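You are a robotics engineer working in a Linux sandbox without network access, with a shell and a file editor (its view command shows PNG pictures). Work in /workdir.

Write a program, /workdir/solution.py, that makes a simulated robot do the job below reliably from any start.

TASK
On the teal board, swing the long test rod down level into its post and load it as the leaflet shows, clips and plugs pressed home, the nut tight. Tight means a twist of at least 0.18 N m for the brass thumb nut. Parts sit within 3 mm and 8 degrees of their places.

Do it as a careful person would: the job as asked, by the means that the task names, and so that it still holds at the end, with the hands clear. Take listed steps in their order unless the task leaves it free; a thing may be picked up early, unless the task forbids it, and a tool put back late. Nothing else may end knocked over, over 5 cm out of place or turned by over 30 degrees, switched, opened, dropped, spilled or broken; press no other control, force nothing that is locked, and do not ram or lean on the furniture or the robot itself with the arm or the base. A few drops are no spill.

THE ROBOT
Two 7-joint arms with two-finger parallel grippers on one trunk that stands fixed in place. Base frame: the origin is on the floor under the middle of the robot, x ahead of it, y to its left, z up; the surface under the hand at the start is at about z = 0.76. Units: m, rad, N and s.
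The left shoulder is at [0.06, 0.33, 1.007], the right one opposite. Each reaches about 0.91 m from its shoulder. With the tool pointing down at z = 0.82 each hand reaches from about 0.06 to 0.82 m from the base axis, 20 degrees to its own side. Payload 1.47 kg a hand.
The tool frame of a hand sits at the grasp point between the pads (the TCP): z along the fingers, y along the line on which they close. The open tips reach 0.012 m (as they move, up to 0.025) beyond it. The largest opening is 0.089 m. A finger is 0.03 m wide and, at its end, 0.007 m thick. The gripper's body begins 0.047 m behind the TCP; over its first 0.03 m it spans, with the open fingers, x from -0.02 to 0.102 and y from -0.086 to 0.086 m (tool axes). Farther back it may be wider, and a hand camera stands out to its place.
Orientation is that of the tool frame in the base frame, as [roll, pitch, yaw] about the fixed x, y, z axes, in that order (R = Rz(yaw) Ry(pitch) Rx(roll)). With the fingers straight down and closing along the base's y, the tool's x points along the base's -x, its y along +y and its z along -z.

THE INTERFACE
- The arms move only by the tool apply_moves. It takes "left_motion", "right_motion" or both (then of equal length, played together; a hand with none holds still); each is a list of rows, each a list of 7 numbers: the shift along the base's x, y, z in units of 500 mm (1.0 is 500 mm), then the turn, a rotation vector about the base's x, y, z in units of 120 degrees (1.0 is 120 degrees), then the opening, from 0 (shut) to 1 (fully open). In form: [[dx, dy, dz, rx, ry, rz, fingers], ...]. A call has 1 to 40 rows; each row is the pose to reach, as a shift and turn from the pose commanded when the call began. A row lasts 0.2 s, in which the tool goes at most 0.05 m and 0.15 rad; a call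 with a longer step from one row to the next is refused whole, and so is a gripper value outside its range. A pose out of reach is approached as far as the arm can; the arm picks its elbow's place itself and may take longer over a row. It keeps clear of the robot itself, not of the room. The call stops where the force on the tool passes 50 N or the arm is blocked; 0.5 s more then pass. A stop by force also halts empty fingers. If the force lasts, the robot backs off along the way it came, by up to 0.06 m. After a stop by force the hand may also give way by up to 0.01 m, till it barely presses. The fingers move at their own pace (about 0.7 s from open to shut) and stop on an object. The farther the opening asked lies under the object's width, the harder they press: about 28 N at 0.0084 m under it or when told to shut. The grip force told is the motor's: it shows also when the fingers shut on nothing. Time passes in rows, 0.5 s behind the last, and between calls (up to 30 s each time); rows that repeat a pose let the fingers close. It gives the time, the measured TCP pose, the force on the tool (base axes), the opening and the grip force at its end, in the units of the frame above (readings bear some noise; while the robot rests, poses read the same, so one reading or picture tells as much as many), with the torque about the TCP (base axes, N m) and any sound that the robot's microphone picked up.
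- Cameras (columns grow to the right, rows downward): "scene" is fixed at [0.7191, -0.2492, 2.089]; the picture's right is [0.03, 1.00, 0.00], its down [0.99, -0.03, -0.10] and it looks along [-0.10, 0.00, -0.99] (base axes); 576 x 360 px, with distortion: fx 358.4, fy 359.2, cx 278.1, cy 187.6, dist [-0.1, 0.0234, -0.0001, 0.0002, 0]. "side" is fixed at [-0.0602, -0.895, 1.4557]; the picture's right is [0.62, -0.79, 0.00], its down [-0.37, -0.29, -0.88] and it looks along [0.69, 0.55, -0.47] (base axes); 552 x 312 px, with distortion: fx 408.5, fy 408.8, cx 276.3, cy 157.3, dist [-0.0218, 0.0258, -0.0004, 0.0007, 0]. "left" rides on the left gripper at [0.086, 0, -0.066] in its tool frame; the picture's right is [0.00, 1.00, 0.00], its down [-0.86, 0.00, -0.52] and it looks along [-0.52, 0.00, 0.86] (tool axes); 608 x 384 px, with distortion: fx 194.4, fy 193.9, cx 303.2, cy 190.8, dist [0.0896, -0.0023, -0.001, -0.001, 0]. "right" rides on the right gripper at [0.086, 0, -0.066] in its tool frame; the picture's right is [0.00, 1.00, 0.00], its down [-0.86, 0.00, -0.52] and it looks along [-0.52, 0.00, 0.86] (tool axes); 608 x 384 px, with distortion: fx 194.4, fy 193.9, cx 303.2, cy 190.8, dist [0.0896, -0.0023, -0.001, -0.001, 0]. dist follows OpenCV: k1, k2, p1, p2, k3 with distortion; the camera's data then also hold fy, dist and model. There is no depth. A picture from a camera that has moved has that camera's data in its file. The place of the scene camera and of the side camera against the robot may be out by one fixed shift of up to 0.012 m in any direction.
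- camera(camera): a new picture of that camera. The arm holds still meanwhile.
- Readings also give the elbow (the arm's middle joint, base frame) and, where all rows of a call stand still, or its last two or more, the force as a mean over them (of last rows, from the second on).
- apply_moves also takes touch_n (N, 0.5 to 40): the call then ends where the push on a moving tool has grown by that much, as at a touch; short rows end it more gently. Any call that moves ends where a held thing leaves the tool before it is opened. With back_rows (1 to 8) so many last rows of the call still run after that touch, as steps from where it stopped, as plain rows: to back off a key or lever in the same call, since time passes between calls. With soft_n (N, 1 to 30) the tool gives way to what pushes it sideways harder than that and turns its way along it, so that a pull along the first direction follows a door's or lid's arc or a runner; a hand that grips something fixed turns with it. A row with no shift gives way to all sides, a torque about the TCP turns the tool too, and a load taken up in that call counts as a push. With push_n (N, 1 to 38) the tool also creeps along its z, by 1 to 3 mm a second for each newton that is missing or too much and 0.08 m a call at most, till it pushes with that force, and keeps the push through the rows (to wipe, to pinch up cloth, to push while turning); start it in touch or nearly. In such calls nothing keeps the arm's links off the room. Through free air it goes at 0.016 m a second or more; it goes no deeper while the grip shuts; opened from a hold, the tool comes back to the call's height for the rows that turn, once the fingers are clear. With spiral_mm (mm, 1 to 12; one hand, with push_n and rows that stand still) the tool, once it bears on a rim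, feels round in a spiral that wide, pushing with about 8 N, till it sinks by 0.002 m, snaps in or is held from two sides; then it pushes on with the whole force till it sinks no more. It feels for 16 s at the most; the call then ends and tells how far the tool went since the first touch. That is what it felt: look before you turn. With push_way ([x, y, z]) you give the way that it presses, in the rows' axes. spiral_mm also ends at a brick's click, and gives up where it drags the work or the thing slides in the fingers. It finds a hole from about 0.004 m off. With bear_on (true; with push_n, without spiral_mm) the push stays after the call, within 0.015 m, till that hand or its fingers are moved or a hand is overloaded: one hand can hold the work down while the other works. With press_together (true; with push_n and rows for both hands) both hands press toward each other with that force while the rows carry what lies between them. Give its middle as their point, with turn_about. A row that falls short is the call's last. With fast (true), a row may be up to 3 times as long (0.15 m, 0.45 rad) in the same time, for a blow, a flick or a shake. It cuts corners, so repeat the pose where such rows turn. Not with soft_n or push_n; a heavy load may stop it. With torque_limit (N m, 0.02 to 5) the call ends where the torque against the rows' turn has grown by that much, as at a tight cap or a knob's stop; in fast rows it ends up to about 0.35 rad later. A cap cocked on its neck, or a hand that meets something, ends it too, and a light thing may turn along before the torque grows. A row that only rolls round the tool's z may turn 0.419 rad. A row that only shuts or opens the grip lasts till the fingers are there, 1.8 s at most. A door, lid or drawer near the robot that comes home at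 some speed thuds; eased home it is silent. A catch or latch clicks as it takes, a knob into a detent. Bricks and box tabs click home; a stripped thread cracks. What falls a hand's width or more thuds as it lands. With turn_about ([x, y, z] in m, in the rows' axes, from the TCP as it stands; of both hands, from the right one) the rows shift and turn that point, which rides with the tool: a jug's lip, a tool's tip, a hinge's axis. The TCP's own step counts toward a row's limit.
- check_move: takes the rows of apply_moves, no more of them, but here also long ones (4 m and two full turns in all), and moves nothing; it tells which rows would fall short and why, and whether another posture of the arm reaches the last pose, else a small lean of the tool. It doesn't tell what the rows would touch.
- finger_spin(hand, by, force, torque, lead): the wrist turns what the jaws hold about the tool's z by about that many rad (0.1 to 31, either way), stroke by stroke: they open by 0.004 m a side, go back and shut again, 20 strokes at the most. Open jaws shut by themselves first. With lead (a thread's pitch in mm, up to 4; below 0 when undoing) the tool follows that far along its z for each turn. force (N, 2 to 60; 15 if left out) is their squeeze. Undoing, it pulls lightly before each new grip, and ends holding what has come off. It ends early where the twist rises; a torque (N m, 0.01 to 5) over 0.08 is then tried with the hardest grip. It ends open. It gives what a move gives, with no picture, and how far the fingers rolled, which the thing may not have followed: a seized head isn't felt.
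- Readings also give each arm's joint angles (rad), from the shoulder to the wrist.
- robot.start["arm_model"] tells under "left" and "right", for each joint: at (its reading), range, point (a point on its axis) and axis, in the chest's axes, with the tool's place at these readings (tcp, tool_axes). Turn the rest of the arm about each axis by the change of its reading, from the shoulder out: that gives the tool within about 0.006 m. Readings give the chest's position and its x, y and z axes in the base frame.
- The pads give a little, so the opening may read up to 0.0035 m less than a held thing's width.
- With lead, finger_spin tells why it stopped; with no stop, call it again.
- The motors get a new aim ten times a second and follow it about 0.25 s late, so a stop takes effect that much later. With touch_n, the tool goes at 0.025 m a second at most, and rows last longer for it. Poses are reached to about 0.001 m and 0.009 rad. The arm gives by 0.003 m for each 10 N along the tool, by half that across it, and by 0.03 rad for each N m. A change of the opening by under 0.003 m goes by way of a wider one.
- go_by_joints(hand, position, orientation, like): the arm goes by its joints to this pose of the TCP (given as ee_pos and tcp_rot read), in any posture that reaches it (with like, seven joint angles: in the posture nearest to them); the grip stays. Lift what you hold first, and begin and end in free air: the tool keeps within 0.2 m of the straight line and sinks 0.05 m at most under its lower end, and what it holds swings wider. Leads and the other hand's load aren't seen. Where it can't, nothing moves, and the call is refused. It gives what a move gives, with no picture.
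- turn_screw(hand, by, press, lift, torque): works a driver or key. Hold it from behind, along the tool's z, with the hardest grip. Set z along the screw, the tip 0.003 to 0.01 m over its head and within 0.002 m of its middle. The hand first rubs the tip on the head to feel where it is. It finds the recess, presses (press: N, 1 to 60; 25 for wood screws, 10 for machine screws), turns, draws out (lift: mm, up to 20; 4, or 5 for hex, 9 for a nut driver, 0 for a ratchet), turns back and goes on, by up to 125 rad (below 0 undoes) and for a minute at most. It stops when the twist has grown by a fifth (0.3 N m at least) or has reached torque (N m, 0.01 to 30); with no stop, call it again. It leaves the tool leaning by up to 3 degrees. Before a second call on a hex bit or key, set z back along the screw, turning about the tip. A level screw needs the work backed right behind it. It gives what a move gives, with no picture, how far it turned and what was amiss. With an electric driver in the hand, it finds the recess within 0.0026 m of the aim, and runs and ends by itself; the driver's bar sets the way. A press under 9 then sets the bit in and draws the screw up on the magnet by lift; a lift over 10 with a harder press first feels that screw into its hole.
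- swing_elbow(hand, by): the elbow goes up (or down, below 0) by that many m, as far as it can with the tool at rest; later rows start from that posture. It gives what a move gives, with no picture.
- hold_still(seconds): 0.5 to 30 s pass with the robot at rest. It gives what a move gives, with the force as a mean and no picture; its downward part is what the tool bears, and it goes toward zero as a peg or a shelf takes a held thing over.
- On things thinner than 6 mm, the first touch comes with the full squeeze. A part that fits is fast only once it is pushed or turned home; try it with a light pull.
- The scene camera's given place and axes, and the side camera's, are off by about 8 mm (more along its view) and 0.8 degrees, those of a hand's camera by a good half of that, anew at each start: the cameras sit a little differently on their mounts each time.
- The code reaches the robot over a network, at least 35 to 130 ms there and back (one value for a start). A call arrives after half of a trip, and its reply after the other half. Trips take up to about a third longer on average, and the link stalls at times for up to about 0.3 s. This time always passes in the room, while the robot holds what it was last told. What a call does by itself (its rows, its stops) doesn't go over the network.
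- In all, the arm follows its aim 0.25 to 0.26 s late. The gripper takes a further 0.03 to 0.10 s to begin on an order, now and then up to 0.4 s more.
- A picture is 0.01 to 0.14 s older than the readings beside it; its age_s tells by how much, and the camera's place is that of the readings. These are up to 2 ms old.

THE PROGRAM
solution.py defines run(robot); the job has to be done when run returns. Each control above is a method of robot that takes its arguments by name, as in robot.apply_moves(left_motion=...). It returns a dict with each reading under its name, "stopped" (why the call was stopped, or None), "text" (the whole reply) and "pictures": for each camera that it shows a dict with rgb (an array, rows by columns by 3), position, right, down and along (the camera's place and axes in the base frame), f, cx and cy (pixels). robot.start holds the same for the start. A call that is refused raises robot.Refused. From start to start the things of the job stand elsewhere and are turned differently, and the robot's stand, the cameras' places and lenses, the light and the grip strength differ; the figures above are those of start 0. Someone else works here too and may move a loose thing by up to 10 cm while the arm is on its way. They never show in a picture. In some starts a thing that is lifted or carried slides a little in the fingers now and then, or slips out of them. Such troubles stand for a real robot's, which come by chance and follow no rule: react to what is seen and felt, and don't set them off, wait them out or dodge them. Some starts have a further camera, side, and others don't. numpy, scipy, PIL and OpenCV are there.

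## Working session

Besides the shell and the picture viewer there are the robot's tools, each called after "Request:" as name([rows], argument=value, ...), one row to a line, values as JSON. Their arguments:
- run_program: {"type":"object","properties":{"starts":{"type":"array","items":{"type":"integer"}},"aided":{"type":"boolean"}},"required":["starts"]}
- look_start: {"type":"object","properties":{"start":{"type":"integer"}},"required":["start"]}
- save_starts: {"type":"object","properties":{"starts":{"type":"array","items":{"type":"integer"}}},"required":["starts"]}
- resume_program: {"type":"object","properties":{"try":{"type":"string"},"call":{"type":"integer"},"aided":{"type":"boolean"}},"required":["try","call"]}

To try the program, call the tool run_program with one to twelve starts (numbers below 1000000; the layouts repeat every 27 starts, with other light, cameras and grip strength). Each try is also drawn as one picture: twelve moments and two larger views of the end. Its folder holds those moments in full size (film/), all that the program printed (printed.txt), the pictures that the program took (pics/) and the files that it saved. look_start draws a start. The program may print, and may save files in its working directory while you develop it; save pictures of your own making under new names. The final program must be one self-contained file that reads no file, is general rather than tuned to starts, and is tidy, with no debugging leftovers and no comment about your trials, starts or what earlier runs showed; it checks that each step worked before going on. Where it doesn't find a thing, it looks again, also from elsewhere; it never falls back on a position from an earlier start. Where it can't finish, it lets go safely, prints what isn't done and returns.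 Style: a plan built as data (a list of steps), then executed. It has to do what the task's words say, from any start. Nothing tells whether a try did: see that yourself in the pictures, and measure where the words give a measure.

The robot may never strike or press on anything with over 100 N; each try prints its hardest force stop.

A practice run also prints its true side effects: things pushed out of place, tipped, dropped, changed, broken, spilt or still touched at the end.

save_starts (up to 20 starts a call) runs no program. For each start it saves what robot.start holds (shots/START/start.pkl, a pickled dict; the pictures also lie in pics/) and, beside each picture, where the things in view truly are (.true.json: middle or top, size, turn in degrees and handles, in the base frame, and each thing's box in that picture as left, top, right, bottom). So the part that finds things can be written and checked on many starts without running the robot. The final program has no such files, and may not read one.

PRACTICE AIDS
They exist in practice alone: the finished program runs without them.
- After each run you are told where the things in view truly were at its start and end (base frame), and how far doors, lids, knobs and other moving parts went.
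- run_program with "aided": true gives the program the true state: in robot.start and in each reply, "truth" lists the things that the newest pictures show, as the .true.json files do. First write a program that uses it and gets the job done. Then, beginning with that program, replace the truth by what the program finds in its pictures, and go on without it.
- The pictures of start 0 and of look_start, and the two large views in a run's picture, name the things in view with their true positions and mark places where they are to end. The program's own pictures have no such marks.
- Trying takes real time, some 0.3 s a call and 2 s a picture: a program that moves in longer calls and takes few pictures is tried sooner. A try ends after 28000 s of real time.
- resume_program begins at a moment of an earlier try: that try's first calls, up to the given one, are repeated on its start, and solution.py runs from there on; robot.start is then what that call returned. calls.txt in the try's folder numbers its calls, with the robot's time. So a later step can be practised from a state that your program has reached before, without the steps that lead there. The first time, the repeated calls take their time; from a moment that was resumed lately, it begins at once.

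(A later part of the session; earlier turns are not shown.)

Request:
run_program(starts=[54,55,56,58,59,60,61,62,63,64,65,66], aided=true)

```text
start 54: the program ran to its end; ended at 108 s after 44 calls; force stops 0; side effects: none; picture: runs/011_start54/film.png
truly, at the start (base frame, m): large test weight middle [0.422, -0.043, 0.778], turned -34.0 degrees; medium test weight middle [0.667, 0.25, 0.777], turned -117.0 degrees; small test weight middle [0.58, 0.297, 0.777], turned 148.0 degrees; forked rest post middle [0.575, -0.29, 0.814], turned -90.0 degrees; weight saddle middle [0.627, 0.317, 0.795], turned -97.0 degrees; brass thumb nut middle [0.393, -0.202, 0.77], turned -124.0 degrees; clip-on bubble level middle [0.609, -0.314, 0.786], turned -77.0 degrees; power link plug middle [0.406, -0.307, 0.778], turned 150.0 degrees; long test rod middle [0.565, -0.08, 0.977], turned to 54.8 degrees (shut 0.0, open 55.0); torque stand middle [0.58, -0.03, 0.882], turned -90.0 degrees; torque test kit board middle [0.545, -0.03, 0.775], turned -90.0 degrees
truly, at the end (base frame, m): large test weight middle [0.422, -0.043, 0.778], turned -34.0 degrees; medium test weight middle [0.667, 0.25, 0.777], turned -117.0 degrees; small test weight middle [0.58, 0.297, 0.777], turned 148.0 degrees; forked rest post middle [0.575, -0.29, 0.814], turned -90.0 degrees; weight saddle middle [0.627, 0.317, 0.795], turned -97.0 degrees; brass thumb nut middle [0.393, -0.202, 0.77], turned -124.0 degrees; clip-on bubble level middle [0.609, -0.314, 0.786], turned -77.0 degrees; power link plug middle [0.406, -0.307, 0.778], turned 150.0 degrees; red motor switch middle [0.738, -0.261, 0.878], turned to 12.0 degrees (shut -12.0, open 12.0); black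 switch box middle [0.738, -0.26, 0.865], turned -90.0 degrees; red supply lead middle [0.75, -0.4, 0.861]; torque stand middle [0.58, -0.03, 0.882], turned -90.0 degrees; black test lead middle [0.769, -0.494, 0.871]; yellow pointer middle [0.837, -0.39, 0.901], turned to 97.0 degrees (shut 0.0, open 140.0); black crocodile clip middle [0.817, -0.445, 0.886], turned -90.0 degrees; black battery lead middle [0.851, -0.277, 0.895]
truly, parts that move: long test rod turns from 0 (shut) to 55 (open) degrees: 54.8 at the start, 54.8 to 54.8 on the way, 54.8 at the end; red motor switch turns from -12 (shut) to 12 (open) degrees: 12 at the start, 12 to 12 on the way, 12 at the end; yellow pointer turns from 0 (shut) to 140 (open) degrees: 97 at the start, 97 to 97 on the way, 97 at the end
board [ 0.18  0.09  0.    0.    0.   -0.74] [array([ 1.09,  0.93, -3.92,  2.97,  6.39,  9.63]), array([ 1.44,  0.65, -1.97, -1.9 ,  1.4 ,  5.57])]

start 55: the program ran to its end; ended at 112 s after 46 calls; force stops 0; side effects: none; picture: runs/011_start55/film.png
truly, at the start (base frame, m): large test weight middle [0.534, 0.29, 0.778], turned -13.0 degrees; medium test weight middle [0.453, 0.334, 0.765], turned 63.0 degrees; small test weight middle [0.416, -0.032, 0.777], turned 85.0 degrees; forked rest post middle [0.525, -0.29, 0.814], turned -90.0 degrees; weight saddle middle [0.631, 0.199, 0.807], turned 76.0 degrees; brass thumb nut middle [0.346, 0.114, 0.772], turned -112.0 degrees; clip-on bubble level middle [0.61, -0.312, 0.786], turned -14.0 degrees; power link plug middle [0.534, -0.379, 0.774], turned 141.0 degrees; long test rod middle [0.515, -0.08, 0.977], turned to 54.8 degrees (shut 0.0, open 55.0); torque stand middle [0.53, -0.03,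 0.882], turned -90.0 degrees; torque test kit board middle [0.495, -0.03, 0.775], turned -90.0 degrees
truly, at the end (base frame, m): large test weight middle [0.534, 0.29, 0.778], turned -13.0 degrees; medium test weight middle [0.453, 0.334, 0.765], turned 63.0 degrees; small test weight middle [0.399, 0.05, 0.777], turned 81.0 degrees; forked rest post middle [0.525, -0.29, 0.814], turned -90.0 degrees; weight saddle middle [0.631, 0.199, 0.807], turned 76.0 degrees; brass thumb nut middle [0.346, 0.114, 0.772], turned -112.0 degrees; clip-on bubble level middle [0.61, -0.312, 0.786], turned -14.0 degrees; power link plug middle [0.534, -0.379, 0.774], turned 141.0 degrees; red supply lead middle [0.7, -0.4, 0.861]; black switch box middle [0.688, -0.26, 0.865], turned -90.0 degrees; red motor switch middle [0.688, -0.261, 0.878], turned to 12.0 degrees (shut -12.0, open 12.0); black test lead middle [0.719, -0.494, 0.871]; black crocodile clip middle [0.767, -0.445, 0.886], turned -90.0 degrees; black crocodile clip middle [0.796, -0.422, 0.893], turned -90.0 degrees; tyre dial middle [0.79, -0.388, 0.879], turned -90.0 degrees; white sensor cable middle [0.761, -0.547, 0.872]
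truly, parts that move: long test rod turns from 0 (shut) to 55 (open) degrees: 54.8 at the start, 54.8 to 54.8 on the way, 54.8 at the end; red motor switch turns from -12 (shut) to 12 (open) degrees: 12 at the start, 12 to 12 on the way, 12 at the end; yellow pointer turns from 0 (shut) to 140 (open) degrees: 97 at the start, 97 to 97 on the way, 97 at the end
board [0.31 0.13 0.   0.   0.   0.06] [array([-5.8 ,  1.  ,  6.15,  6.59,  5.56,  7.99]), array([-4.12, -3.35,  4.01, -7.78, -7.49, -1.18])]

start 56: the program ran to its end; ended at 106 s after 46 calls; force stops 0; side effects: none; picture: runs/011_start56/film.png
truly, at the start (base frame, m): large test weight middle [0.484, 0.314, 0.778], turned -165.0 degrees; medium test weight middle [0.404, 0.119, 0.777], turned 127.0 degrees; small test weight middle [0.392, 0.317, 0.777], turned 134.0 degrees; forked rest post middle [0.525, -0.24, 0.814], turned -90.0 degrees; weight saddle middle [0.552, 0.348, 0.807], turned -21.0 degrees; brass thumb nut middle [0.551, -0.283, 0.779], turned 169.0 degrees; clip-on bubble level middle [0.383, -0.027, 0.786], turned -21.0 degrees; power link plug middle [0.57, -0.203, 0.778], turned -99.0 degrees; long test rod middle [0.515, -0.03, 0.977], turned to 54.8 degrees (shut 0.0, open 55.0); torque stand middle [0.53, 0.02, 0.882], turned -90.0 degrees; torque test kit board middle [0.495, 0.02, 0.775], turned -90.0 degrees; red motor switch middle [0.688, -0.211, 0.878], turned to 12.0 degrees (shut -12.0, open 12.0); red battery lead middle [0.743, -0.05, 0.88]; black switch box middle [0.688, -0.21, 0.865], turned -90.0 degrees
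truly, at the end (base frame, m): large test weight middle [0.484, 0.314, 0.778], turned -165.0 degrees; medium test weight middle [0.404, 0.119, 0.777], turned 127.0 degrees; small test weight middle [0.392, 0.317, 0.777], turned 134.0 degrees; forked rest post middle [0.525, -0.24, 0.814], turned -90.0 degrees; weight saddle middle [0.552, 0.348, 0.807], turned -21.0 degrees; brass thumb nut middle [0.551, -0.283, 0.779], turned 169.0 degrees; clip-on bubble level middle [0.383, -0.027, 0.786], turned -21.0 degrees; power link plug middle [0.57, -0.203, 0.778], turned -99.0 degrees; black switch box middle [0.688, -0.21, 0.865], turned -90.0 degrees; red motor switch middle [0.688, -0.211, 0.878], turned to 12.0 degrees (shut -12.0, open 12.0); red supply lead middle [0.7, -0.35, 0.861]; torque stand middle [0.53, 0.02, 0.882], turned -90.0 degrees; black test lead middle [0.719, -0.444, 0.871]; yellow pointer middle [0.787, -0.34, 0.901], turned to 97.0 degrees (shut 0.0, open 140.0); black crocodile clip middle [0.767, -0.395, 0.886], turned -90.0 degrees; black battery lead middle [0.801, -0.227, 0.895]
truly, parts that move: long test rod turns from 0 (shut) to 55 (open) degrees: 54.8 at the start, 54.8 to 54.8 on the way, 54.8 at the end; red motor switch turns from -12 (shut) to 12 (open) degrees: 12 at the start, 12 to 12 on the way, 12 at the end; yellow pointer turns from 0 (shut) to 140 (open) degrees: 97 at the start, 97 to 97 on the way, 97 at the end
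board [ 0.12 -0.38  0.    0.    0.   -1.37] [array([-3.06, -6.37,  0.68, -8.58, -1.6 , -4.62]), array([ 1.45,  0.2 , -1.56,  1.95, -8.29,  4.35])]

start 58: the program ran to its end; ended at 105 s after 44 calls; force stops 0; side effects: none; picture: runs/011_start58/film.png
truly, at the start (base frame, m): large test weight middle [0.488, 0.348, 0.766], turned 45.0 degrees; medium test weight middle [0.321, 0.208, 0.777], turned -94.0 degrees; small test weight middle [0.362, -0.11, 0.777], turned 180.0 degrees; forked rest post middle [0.475, -0.29, 0.814], turned -90.0 degrees; weight saddle middle [0.321, 0.283, 0.807], turned -32.0 degrees; brass thumb nut middle [0.375, -0.062, 0.779], turned -40.0 degrees; clip-on bubble level middle [0.289, 0.084, 0.774], turned -95.0 degrees; power link plug middle [0.314, -0.37, 0.774], turned 81.0 degrees; long test rod middle [0.465, -0.08, 0.977], turned to 54.8 degrees (shut 0.0, open 55.0); torque stand middle [0.48, -0.03, 0.882], turned -90.0 degrees; torque test kit board middle [0.445, -0.03, 0.775], turned -90.0 degrees; red battery lead middle [0.693, -0.1, 0.88]; red motor switch middle [0.638, -0.26, 0.878], turned to 12.0 degrees (shut -12.0, open 12.0); red crocodile clip middle [0.759, -0.128, 0.963], turned -85.0 degrees; black switch box middle [0.638, -0.26, 0.865], turned -90.0 degrees
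truly, at the end (base frame, m): large test weight middle [0.539, 0.375, 0.766], turned 51.0 degrees; medium test weight middle [0.321, 0.208, 0.777], turned -94.0 degrees; small test weight middle [0.362, -0.11, 0.777], turned 180.0 degrees; forked rest post middle [0.475, -0.29, 0.814], turned -90.0 degrees; weight saddle middle [0.321, 0.283, 0.807], turned -32.0 degrees; brass thumb nut middle [0.375, -0.062, 0.779], turned -40.0 degrees; clip-on bubble level middle [0.289, 0.084, 0.774], turned -95.0 degrees; power link plug middle [0.314, -0.37, 0.774], turned 81.0 degrees; torque stand middle [0.48, -0.03, 0.882], turned -90.0 degrees; red supply lead middle [0.65, -0.4, 0.861]; black switch box middle [0.638, -0.26, 0.865], turned -90.0 degrees; red motor switch middle [0.638, -0.26, 0.878], turned to 12.0 degrees (shut -12.0, open 12.0); long test rod middle [0.465, -0.08, 0.977], turned to 54.8 degrees (shut 0.0, open 55.0); torque test kit board middle [0.445, -0.03, 0.775], turned -90.0 degrees; black test lead middle [0.669, -0.493, 0.871]; black crocodile clip middle [0.717, -0.445, 0.886], turned -90.0 degrees
truly, parts that move: long test rod turns from 0 (shut) to 55 (open) degrees: 54.8 at the start, 54.8 to 54.8 on the way, 54.8 at the end; red motor switch turns from -12 (shut) to 12 (open) degrees: 12 at the start, 12 to 12 on the way, 12 at the end; yellow pointer turns from 0 (shut) to 140 (open) degrees: 97 at the start, 97 to 97 on the way, 97 at the end
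board [-0.12  0.24  0.    0.    0.    0.44] [array([ 4.33,  1.02, -2.62, -0.62,  6.54, -5.98]), array([-1.15,  1.32,  2.76,  3.9 , -1.26,  0.78])]

start 59: the program ran to its end; ended at 101 s after 44 calls; force stops 0; side effects: none; picture: runs/011_start59/film.png
truly, at the start (base frame, m): large test weight middle [0.604, 0.177, 0.778], turned 107.0 degrees; medium test weight middle [0.389, 0.206, 0.775], turned -104.0 degrees; small test weight middle [0.351, 0.111, 0.775], turned 75.0 degrees; forked rest post middle [0.525, -0.39, 0.814], turned -90.0 degrees; weight saddle middle [0.49, 0.151, 0.807], turned -103.0 degrees; brass thumb nut middle [0.378, -0.394, 0.779], turned -139.0 degrees; clip-on bubble level middle [0.426, -0.446, 0.786], turned 41.0 degrees; power link plug middle [0.523, -0.466, 0.778], turned -28.0 degrees; long test rod middle [0.515, -0.18, 0.977], turned to 54.8 degrees (shut 0.0, open 55.0); torque stand middle [0.53, -0.13, 0.882], turned -90.0 degrees; torque test kit board middle [0.495, -0.13, 0.775], turned -90.0 degrees
truly, at the end (base frame, m): large test weight middle [0.604, 0.177, 0.778], turned 107.0 degrees; medium test weight middle [0.389, 0.206, 0.775], turned -104.0 degrees; small test weight middle [0.351, 0.111, 0.775], turned 75.0 degrees; forked rest post middle [0.525, -0.39, 0.814], turned -90.0 degrees; weight saddle middle [0.49, 0.151, 0.807], turned -103.0 degrees; brass thumb nut middle [0.378, -0.394, 0.779], turned -139.0 degrees; clip-on bubble level middle [0.426, -0.446, 0.786], turned 41.0 degrees; power link plug middle [0.523, -0.466, 0.778], turned -28.0 degrees; red supply lead middle [0.7, -0.5, 0.861]; black switch box middle [0.688, -0.36, 0.865], turned -90.0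 degrees; red motor switch middle [0.688, -0.361, 0.878], turned to 12.0 degrees (shut -12.0, open 12.0); black test lead middle [0.719, -0.594, 0.871]; torque stand middle [0.53, -0.13, 0.882], turned -90.0 degrees; black crocodile clip middle [0.767, -0.545, 0.886], turned -90.0 degrees; yellow pointer middle [0.787, -0.49, 0.901], turned to 97.0 degrees (shut 0.0, open 140.0); black crocodile clip middle [0.796, -0.522, 0.893], turned -90.0 degrees
truly, parts that move: long test rod turns from 0 (shut) to 55 (open) degrees: 54.8 at the start, 54.8 to 54.8 on the way, 54.8 at the end; red motor switch turns from -12 (shut) to 12 (open) degrees: 12 at the start, 12 to 12 on the way, 12 at the end; yellow pointer turns from 0 (shut) to 140 (open) degrees: 97 at the start, 97 to 97 on the way, 97 at the end
board [ 0.02 -0.39  0.    0.    0.   -0.04] [array([-1.78,  2.55, -2.49, -1.4 ,  2.99,  1.45]), array([ 0.8 ,  0.32,  2.43, -7.07, -3.32, -2.27])]

start 60: the program ran to its end; ended at 117 s after 46 calls; force stops 0; side effects: none; picture: runs/011_start60/film.png
truly, at the start (base frame, m): large test weight middle [0.389, 0.192, 0.778], turned -18.0 degrees; medium test weight middle [0.366, -0.066, 0.777], turned 42.0 degrees; small test weight middle [0.599, 0.258, 0.777], turned -112.0 degrees; forked rest post middle [0.525, -0.29, 0.814], turned -90.0 degrees; weight saddle middle [0.699, -0.035, 0.771], turned 83.0 degrees; brass thumb nut middle [0.337, 0.015, 0.767], turned -87.0 degrees; clip-on bubble level middle [0.45, -0.405, 0.768], turned -145.0 degrees; power link plug middle [0.428, -0.135, 0.78], turned -64.0 degrees; long test rod middle [0.515, -0.08, 0.977], turned to 54.8 degrees (shut 0.0, open 55.0); torque stand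 middle [0.53, -0.03, 0.882], turned -90.0 degrees; torque test kit board middle [0.495, -0.03, 0.775], turned -90.0 degrees; red motor switch middle [0.688, -0.261, 0.878], turned to 12.0 degrees (shut -12.0, open 12.0); black switch box middle [0.688, -0.26, 0.865], turned -90.0 degrees
truly, at the end (base frame, m): large test weight middle [0.389, 0.192, 0.778], turned -18.0 degrees; medium test weight middle [0.366, -0.066, 0.777], turned 42.0 degrees; small test weight middle [0.599, 0.258, 0.777], turned -112.0 degrees; forked rest post middle [0.525, -0.29, 0.814], turned -90.0 degrees; weight saddle middle [0.699, -0.035, 0.771], turned 83.0 degrees; brass thumb nut middle [0.337, 0.015, 0.767], turned -87.0 degrees; clip-on bubble level middle [0.45, -0.405, 0.768], turned -145.0 degrees; power link plug middle [0.428, -0.135, 0.78], turned -64.0 degrees; red supply lead middle [0.7, -0.4, 0.861]; black test lead middle [0.719, -0.494, 0.871]; black switch box middle [0.688, -0.26, 0.865], turned -90.0 degrees; red motor switch middle [0.688, -0.261, 0.878], turned to 12.0 degrees (shut -12.0, open 12.0); black crocodile clip middle [0.767, -0.445, 0.886], turned -90.0 degrees; torque stand middle [0.53, -0.03, 0.882], turned -90.0 degrees; white sensor cable middle [0.761, -0.547, 0.872]; yellow pointer middle [0.787, -0.39, 0.901], turned to 97.0 degrees (shut 0.0, open 140.0)
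truly, parts that move: long test rod turns from 0 (shut) to 55 (open) degrees: 54.8 at the start, 54.8 to 54.8 on the way, 54.8 at the end; red motor switch turns from -12 (shut) to 12 (open) degrees: 12 at the start, 12 to 12 on the way, 12 at the end; yellow pointer turns from 0 (shut) to 140 (open) degrees: 97 at the start, 97 to 97 on the way, 97 at the end
board [-0.17 -0.16  0.    0.    0.   -0.09] [array([ 1.93,  1.86, -1.03,  4.8 , -2.08, -1.23]), array([-1.72,  2.01, -3.7 ,  0.25, -2.65, -2.9 ])]

start 61: the program ran to its end; ended at 120 s after 46 calls; force stops 0; side effects: none; picture: runs/011_start61/film.png
truly, at the start (base frame, m): large test weight middle [0.372, 0.064, 0.778], turned 149.0 degrees; medium test weight middle [0.479, 0.262, 0.773], turned 161.0 degrees; small test weight middle [0.594, 0.223, 0.777], turned 9.0 degrees; forked rest post middle [0.525, -0.34, 0.814], turned -90.0 degrees; weight saddle middle [0.396, 0.205, 0.807], turned -96.0 degrees; brass thumb nut middle [0.647, -0.133, 0.773], turned 89.0 degrees; clip-on bubble level middle [0.418, -0.123, 0.786], turned 157.0 degrees; power link plug middle [0.376, -0.391, 0.778], turned 65.0 degrees; long test rod middle [0.515, -0.13, 0.977], turned to 54.8 degrees (shut 0.0, open 55.0); torque stand middle [0.53, -0.08, 0.882], turned -90.0 degrees; torque test kit board middle [0.495, -0.08, 0.775], turned -90.0 degrees
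truly, at the end (base frame, m): large test weight middle [0.372, 0.064, 0.778], turned 149.0 degrees; medium test weight middle [0.479, 0.262, 0.773], turned 161.0 degrees; small test weight middle [0.594, 0.223, 0.777], turned 9.0 degrees; forked rest post middle [0.525, -0.34, 0.814], turned -90.0 degrees; weight saddle middle [0.396, 0.205, 0.807], turned -96.0 degrees; brass thumb nut middle [0.647, -0.133, 0.773], turned 89.0 degrees; clip-on bubble level middle [0.418, -0.123, 0.786], turned 157.0 degrees; power link plug middle [0.376, -0.391, 0.778], turned 65.0 degrees; torque stand middle [0.53, -0.08, 0.882], turned -90.0 degrees; black switch box middle [0.688, -0.31, 0.865], turned -90.0 degrees; red motor switch middle [0.688, -0.311, 0.878], turned to 12.0 degrees (shut -12.0, open 12.0); long test rod middle [0.515, -0.13, 0.977], turned to 54.8 degrees (shut 0.0, open 55.0); red supply lead middle [0.7, -0.45, 0.861]; torque test kit board middle [0.495, -0.08, 0.775], turned -90.0 degrees; black test lead middle [0.719, -0.544, 0.871]; black crocodile clip middle [0.767, -0.495, 0.886], turned -90.0 degrees
truly, parts that move: long test rod turns from 0 (shut) to 55 (open) degrees: 54.8 at the start, 54.8 to 54.8 on the way, 54.8 at the end; red motor switch turns from -12 (shut) to 12 (open) degrees: 12 at the start, 12 to 12 on the way, 12 at the end; yellow pointer turns from 0 (shut) to 140 (open) degrees: 97 at the start, 97 to 97 on the way, 97 at the end
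board [-0.1  -0.59  0.    0.    0.   -0.12] [array([-2.28,  3.78,  3.4 , -1.71,  1.55,  1.84]), array([-3.75, -0.66,  3.22, -0.05,  2.43,  7.09])]

start 62: the program ran to its end; ended at 106 s after 45 calls; force stops 0; side effects: none; picture: runs/011_start62/film.png
truly, at the start (base frame, m): large test weight middle [0.434, 0.103, 0.778], turned 167.0 degrees; medium test weight middle [0.416, 0.343, 0.777], turned -76.0 degrees; small test weight middle [0.535, 0.446, 0.765], turned 33.0 degrees; forked rest post middle [0.575, -0.19, 0.814], turned -90.0 degrees; weight saddle middle [0.691, 0.462, 0.771], turned 177.0 degrees; brass thumb nut middle [0.46, -0.062, 0.779], turned -170.0 degrees; clip-on bubble level middle [0.425, 0.042, 0.786], turned -19.0 degrees; power link plug middle [0.599, -0.243, 0.778], turned 165.0 degrees; long test rod middle [0.565, 0.02, 0.977], turned to 54.8 degrees (shut 0.0, open 55.0); torque stand middle [0.58, 0.07, 0.882], turned -90.0 degrees; torque test kit board middle [0.545, 0.07, 0.775], turned -90.0 degrees
truly, at the end (base frame, m): large test weight middle [0.434, 0.103, 0.778], turned 167.0 degrees; medium test weight middle [0.416, 0.343, 0.777], turned -76.0 degrees; small test weight middle [0.535, 0.446, 0.765], turned 33.0 degrees; forked rest post middle [0.575, -0.19, 0.814], turned -90.0 degrees; weight saddle middle [0.691, 0.462, 0.771], turned 177.0 degrees; brass thumb nut middle [0.46, -0.062, 0.779], turned -170.0 degrees; clip-on bubble level middle [0.425, 0.042, 0.786], turned -19.0 degrees; power link plug middle [0.599, -0.243, 0.778], turned 165.0 degrees; black switch box middle [0.738, -0.16, 0.865], turned -90.0 degrees; red motor switch middle [0.738, -0.161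, 0.878], turned to 12.0 degrees (shut -12.0, open 12.0); red supply lead middle [0.75, -0.3, 0.861]; torque stand middle [0.58, 0.07, 0.882], turned -90.0 degrees; black test lead middle [0.769, -0.394, 0.871]; black crocodile clip middle [0.817, -0.345, 0.886], turned -90.0 degrees; yellow pointer middle [0.837, -0.29, 0.901], turned to 97.0 degrees (shut 0.0, open 140.0); loose-ended white wire middle [0.854, -0.224, 0.88]
truly, parts that move: long test rod turns from 0 (shut) to 55 (open) degrees: 54.8 at the start, 54.8 to 54.8 on the way, 54.8 at the end; red motor switch turns from -12 (shut) to 12 (open) degrees: 12 at the start, 12 to 12 on the way, 12 at the end; yellow pointer turns from 0 (shut) to 140 (open) degrees: 97 at the start, 97 to 97 on the way, 97 at the end
board [-0.16  0.31  0.    0.    0.   -0.91] [array([ 3.96, -1.89, -2.37,  0.83, -1.23,  8.45]), array([-5.59, -2.83,  9.21,  0.05,  1.33, 10.64])]

start 63: the program ran to its end; ended at 116 s after 46 calls; force stops 0; side effects: none; picture: runs/011_start63/film.png
truly, at the start (base frame, m): large test weight middle [0.64, 0.328, 0.778], turned -110.0 degrees; medium test weight middle [0.392, 0.056, 0.772], turned 13.0 degrees; small test weight middle [0.388, 0.3, 0.765], turned 18.0 degrees; forked rest post middle [0.575, -0.19, 0.814], turned -90.0 degrees; weight saddle middle [0.441, 0.347, 0.807], turned -52.0 degrees; brass thumb nut middle [0.521, -0.216, 0.779], turned 88.0 degrees; clip-on bubble level middle [0.61, -0.252, 0.786], turned 146.0 degrees; power link plug middle [0.447, -0.006, 0.778], turned -175.0 degrees; long test rod middle [0.565, 0.02, 0.977], turned to 54.8 degrees (shut 0.0, open 55.0); torque stand middle [0.58, 0.07, 0.882],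 turned -90.0 degrees; torque test kit board middle [0.545, 0.07, 0.775], turned -90.0 degrees; red motor switch middle [0.738, -0.16, 0.878], turned to 12.0 degrees (shut -12.0, open 12.0); black switch box middle [0.738, -0.16, 0.865], turned -90.0 degrees
truly, at the end (base frame, m): large test weight middle [0.64, 0.328, 0.778], turned -110.0 degrees; medium test weight middle [0.392, 0.056, 0.772], turned 13.0 degrees; small test weight middle [0.388, 0.3, 0.765], turned 18.0 degrees; forked rest post middle [0.575, -0.19, 0.814], turned -90.0 degrees; weight saddle middle [0.441, 0.347, 0.807], turned -52.0 degrees; brass thumb nut middle [0.521, -0.216, 0.779], turned 88.0 degrees; clip-on bubble level middle [0.61, -0.252, 0.786], turned 146.0 degrees; power link plug middle [0.447, -0.006, 0.778], turned -175.0 degrees; red supply lead middle [0.75, -0.3, 0.861]; black switch box middle [0.738, -0.16, 0.865], turned -90.0 degrees; red motor switch middle [0.738, -0.16, 0.878], turned to 12.0 degrees (shut -12.0, open 12.0); black test lead middle [0.769, -0.393, 0.871]; black crocodile clip middle [0.817, -0.345, 0.886], turned -90.0 degrees; yellow pointer middle [0.837, -0.29, 0.901], turned to 97.0 degrees (shut 0.0, open 140.0); black crocodile clip middle [0.846, -0.321, 0.893], turned -90.0 degrees; tyre dial middle [0.84, -0.287, 0.879], turned -90.0 degrees
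truly, parts that move: long test rod turns from 0 (shut) to 55 (open) degrees: 54.8 at the start, 54.8 to 54.8 on the way, 54.8 at the end; red motor switch turns from -12 (shut) to 12 (open) degrees: 12 at the start, 12 to 12 on the way, 12 at the end; yellow pointer turns from 0 (shut) to 140 (open) degrees: 97 at the start, 97 to 97 on the way, 97 at the end
board [ 0.27 -0.23  0.    0.    0.   -0.49] [array([-4.82, -0.75, -4.46, -5.97,  2.35, -0.04]), array([-5.42,  0.27,  3.65,  1.08, -4.68, -1.44])]

start 64: the program ran to its end; ended at 105 s after 44 calls; force stops 0; side effects: none; picture: runs/011_start64/film.png
truly, at the start (base frame, m): large test weight middle [0.647, 0.232, 0.778], turned -16.0 degrees; medium test weight middle [0.446, -0.101, 0.777], turned -82.0 degrees; small test weight middle [0.443, 0.274, 0.777], turned -153.0 degrees; forked rest post middle [0.575, -0.29, 0.814], turned -90.0 degrees; weight saddle middle [0.577, 0.289, 0.807], turned 32.0 degrees; brass thumb nut middle [0.415, 0.042, 0.779], turned -109.0 degrees; clip-on bubble level middle [0.661, -0.338, 0.786], turned 46.0 degrees; power link plug middle [0.387, -0.022, 0.778], turned 73.0 degrees; long test rod middle [0.565, -0.08, 0.977], turned to 54.8 degrees (shut 0.0, open 55.0); torque stand middle [0.58, -0.03, 0.882], turned -90.0 degrees; torque test kit board middle [0.545, -0.03, 0.775], turned -90.0 degrees
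truly, at the end (base frame, m): large test weight middle [0.647, 0.232, 0.778], turned -16.0 degrees; medium test weight middle [0.446, -0.101, 0.777], turned -82.0 degrees; small test weight middle [0.443, 0.274, 0.777], turned -153.0 degrees; forked rest post middle [0.575, -0.29, 0.814], turned -90.0 degrees; weight saddle middle [0.577, 0.289, 0.807], turned 32.0 degrees; brass thumb nut middle [0.415, 0.042, 0.779], turned -109.0 degrees; clip-on bubble level middle [0.661, -0.338, 0.786], turned 46.0 degrees; power link plug middle [0.387, -0.022, 0.778], turned 73.0 degrees; red supply lead middle [0.75, -0.4, 0.861]; black test lead middle [0.769, -0.493, 0.871]; black switch box middle [0.738, -0.26, 0.865], turned -90.0 degrees; black crocodile clip middle [0.817, -0.445, 0.886], turned -90.0 degrees; red motor switch middle [0.738, -0.26, 0.878], turned to 12.0 degrees (shut -12.0, open 12.0); white sensor cable middle [0.811, -0.547, 0.872]; yellow pointer middle [0.837, -0.39, 0.901], turned to 97.0 degrees (shut 0.0, open 140.0); black crocodile clip middle [0.846, -0.421, 0.893], turned -90.0 degrees
truly, parts that move: long test rod turns from 0 (shut) to 55 (open) degrees: 54.8 at the start, 54.8 to 54.8 on the way, 54.8 at the end; red motor switch turns from -12 (shut) to 12 (open) degrees: 12 at the start, 12 to 12 on the way, 12 at the end; yellow pointer turns from 0 (shut) to 140 (open) degrees: 97 at the start, 97 to 97 on the way, 97 at the end
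board [ 0.15 -0.11  0.    0.    0.   -0.26] [array([ 3.89, -4.15, -1.01, -3.93, -1.49, 13.18]), array([ 7.94,  1.78, -8.72, -4.38, -2.37,  4.4 ])]

start 65: the program ran to its end; ended at 114 s after 45 calls; force stops 0; side effects: none; picture: runs/011_start65/film.png
truly, at the start (base frame, m): large test weight middle [0.441, -0.076, 0.778], turned 155.0 degrees; medium test weight middle [0.527, 0.295, 0.765], turned 65.0 degrees; small test weight middle [0.39, -0.192, 0.765], turned -57.0 degrees; forked rest post middle [0.575, -0.34, 0.814], turned -90.0 degrees; weight saddle middle [0.508, 0.162, 0.807], turned -85.0 degrees; brass thumb nut middle [0.407, 0.141, 0.779], turned 25.0 degrees; clip-on bubble level middle [0.479, -0.443, 0.768], turned -3.0 degrees; power link plug middle [0.601, -0.434, 0.778], turned 1.0 degrees; long test rod middle [0.565, -0.13, 0.977], turned to 54.8 degrees (shut 0.0, open 55.0); torque test kit board middle [0.545, -0.08, 0.775], turned -90.0 degrees; torque stand middle [0.58, -0.08, 0.882], turned -90.0 degrees
truly, at the end (base frame, m): large test weight middle [0.441, -0.076, 0.778], turned 155.0 degrees; medium test weight middle [0.527, 0.295, 0.765], turned 65.0 degrees; small test weight middle [0.39, -0.192, 0.765], turned -57.0 degrees; forked rest post middle [0.575, -0.34, 0.814], turned -90.0 degrees; weight saddle middle [0.508, 0.162, 0.807], turned -85.0 degrees; brass thumb nut middle [0.407, 0.141, 0.779], turned 25.0 degrees; clip-on bubble level middle [0.479, -0.443, 0.768], turned -3.0 degrees; power link plug middle [0.601, -0.434, 0.778], turned 1.0 degrees; red supply lead middle [0.75, -0.45, 0.861]; black switch box middle [0.738, -0.31, 0.865], turned -90.0 degrees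; red motor switch middle [0.738, -0.311, 0.878], turned to 12.0 degrees (shut -12.0, open 12.0); torque stand middle [0.58, -0.08, 0.882], turned -90.0 degrees; black test lead middle [0.769, -0.544, 0.871]; long test rod middle [0.565, -0.13, 0.977], turned to 54.8 degrees (shut 0.0, open 55.0); black crocodile clip middle [0.817, -0.495, 0.886], turned -90.0 degrees; torque test kit board middle [0.545, -0.08, 0.775], turned -90.0 degrees
truly, parts that move: long test rod turns from 0 (shut) to 55 (open) degrees: 54.8 at the start, 54.8 to 54.8 on the way, 54.8 at the end; red motor switch turns from -12 (shut) to 12 (open) degrees: 12 at the start, 12 to 12 on the way, 12 at the end; yellow pointer turns from 0 (shut) to 140 (open) degrees: 97 at the start, 97 to 97 on the way, 97 at the end
board [ 0.05 -0.5   0.    0.    0.   -0.14] [array([-3.41, -4.07, -6.72,  4.23,  8.  ,  4.57]), array([-3.78, -0.4 ,  6.88,  3.82, -2.25, -2.35])]

start 66: the program ran to its end; ended at 106 s after 46 calls; force stops 0; side effects: none; picture: runs/011_start66/film.png
truly, at the start (base frame, m): large test weight middle [0.493, 0.345, 0.766], turned 166.0 degrees; medium test weight middle [0.621, 0.252, 0.777], turned -133.0 degrees; small test weight middle [0.35, -0.245, 0.774], turned 103.0 degrees; forked rest post middle [0.525, -0.29, 0.814], turned -90.0 degrees; weight saddle middle [0.373, 0.246, 0.807], turned -2.0 degrees; brass thumb nut middle [0.395, -0.007, 0.779], turned 86.0 degrees; clip-on bubble level middle [0.411, 0.094, 0.786], turned -94.0 degrees; power link plug middle [0.504, -0.39, 0.778], turned 154.0 degrees; long test rod middle [0.515, -0.08, 0.977], turned to 54.8 degrees (shut 0.0, open 55.0); torque stand middle [0.53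, -0.03, 0.882], turned -90.0 degrees; torque test kit board middle [0.495, -0.03, 0.775], turned -90.0 degrees
truly, at the end (base frame, m): large test weight middle [0.493, 0.345, 0.766], turned 166.0 degrees; medium test weight middle [0.621, 0.252, 0.777], turned -133.0 degrees; small test weight middle [0.35, -0.245, 0.774], turned 103.0 degrees; forked rest post middle [0.525, -0.29, 0.814], turned -90.0 degrees; weight saddle middle [0.373, 0.246, 0.807], turned -2.0 degrees; brass thumb nut middle [0.395, -0.007, 0.779], turned 86.0 degrees; clip-on bubble level middle [0.411, 0.094, 0.786], turned -94.0 degrees; power link plug middle [0.504, -0.39, 0.778], turned 154.0 degrees; red supply lead middle [0.7, -0.4, 0.861]; black switch box middle [0.688, -0.26, 0.865], turned -90.0 degrees; red motor switch middle [0.688, -0.261, 0.878], turned to 12.0 degrees (shut -12.0, open 12.0); black test lead middle [0.719, -0.494, 0.871]; black crocodile clip middle [0.767, -0.445, 0.886], turned -90.0 degrees; torque stand middle [0.53, -0.03, 0.882], turned -90.0 degrees; yellow pointer middle [0.787, -0.39, 0.901], turned to 97.0 degrees (shut 0.0, open 140.0); black crocodile clip middle [0.796, -0.422, 0.893], turned -90.0 degrees
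truly, parts that move: long test rod turns from 0 (shut) to 55 (open) degrees: 54.8 at the start, 54.8 to 54.8 on the way, 54.8 at the end; red motor switch turns from -12 (shut) to 12 (open) degrees: 12 at the start, 12 to 12 on the way, 12 at the end; yellow pointer turns from 0 (shut) to 140 (open) degrees: 97 at the start, 97 to 97 on the way, 97 at the end
board [ 0.11  0.14  0.    0.    0.   -0.5 ] [array([-2.59, -1.58,  0.91, -8.16, -3.34,  3.73]), array([ 6.7 ,  3.31, -3.35, -1.63, -1.81, -3.48])]
```

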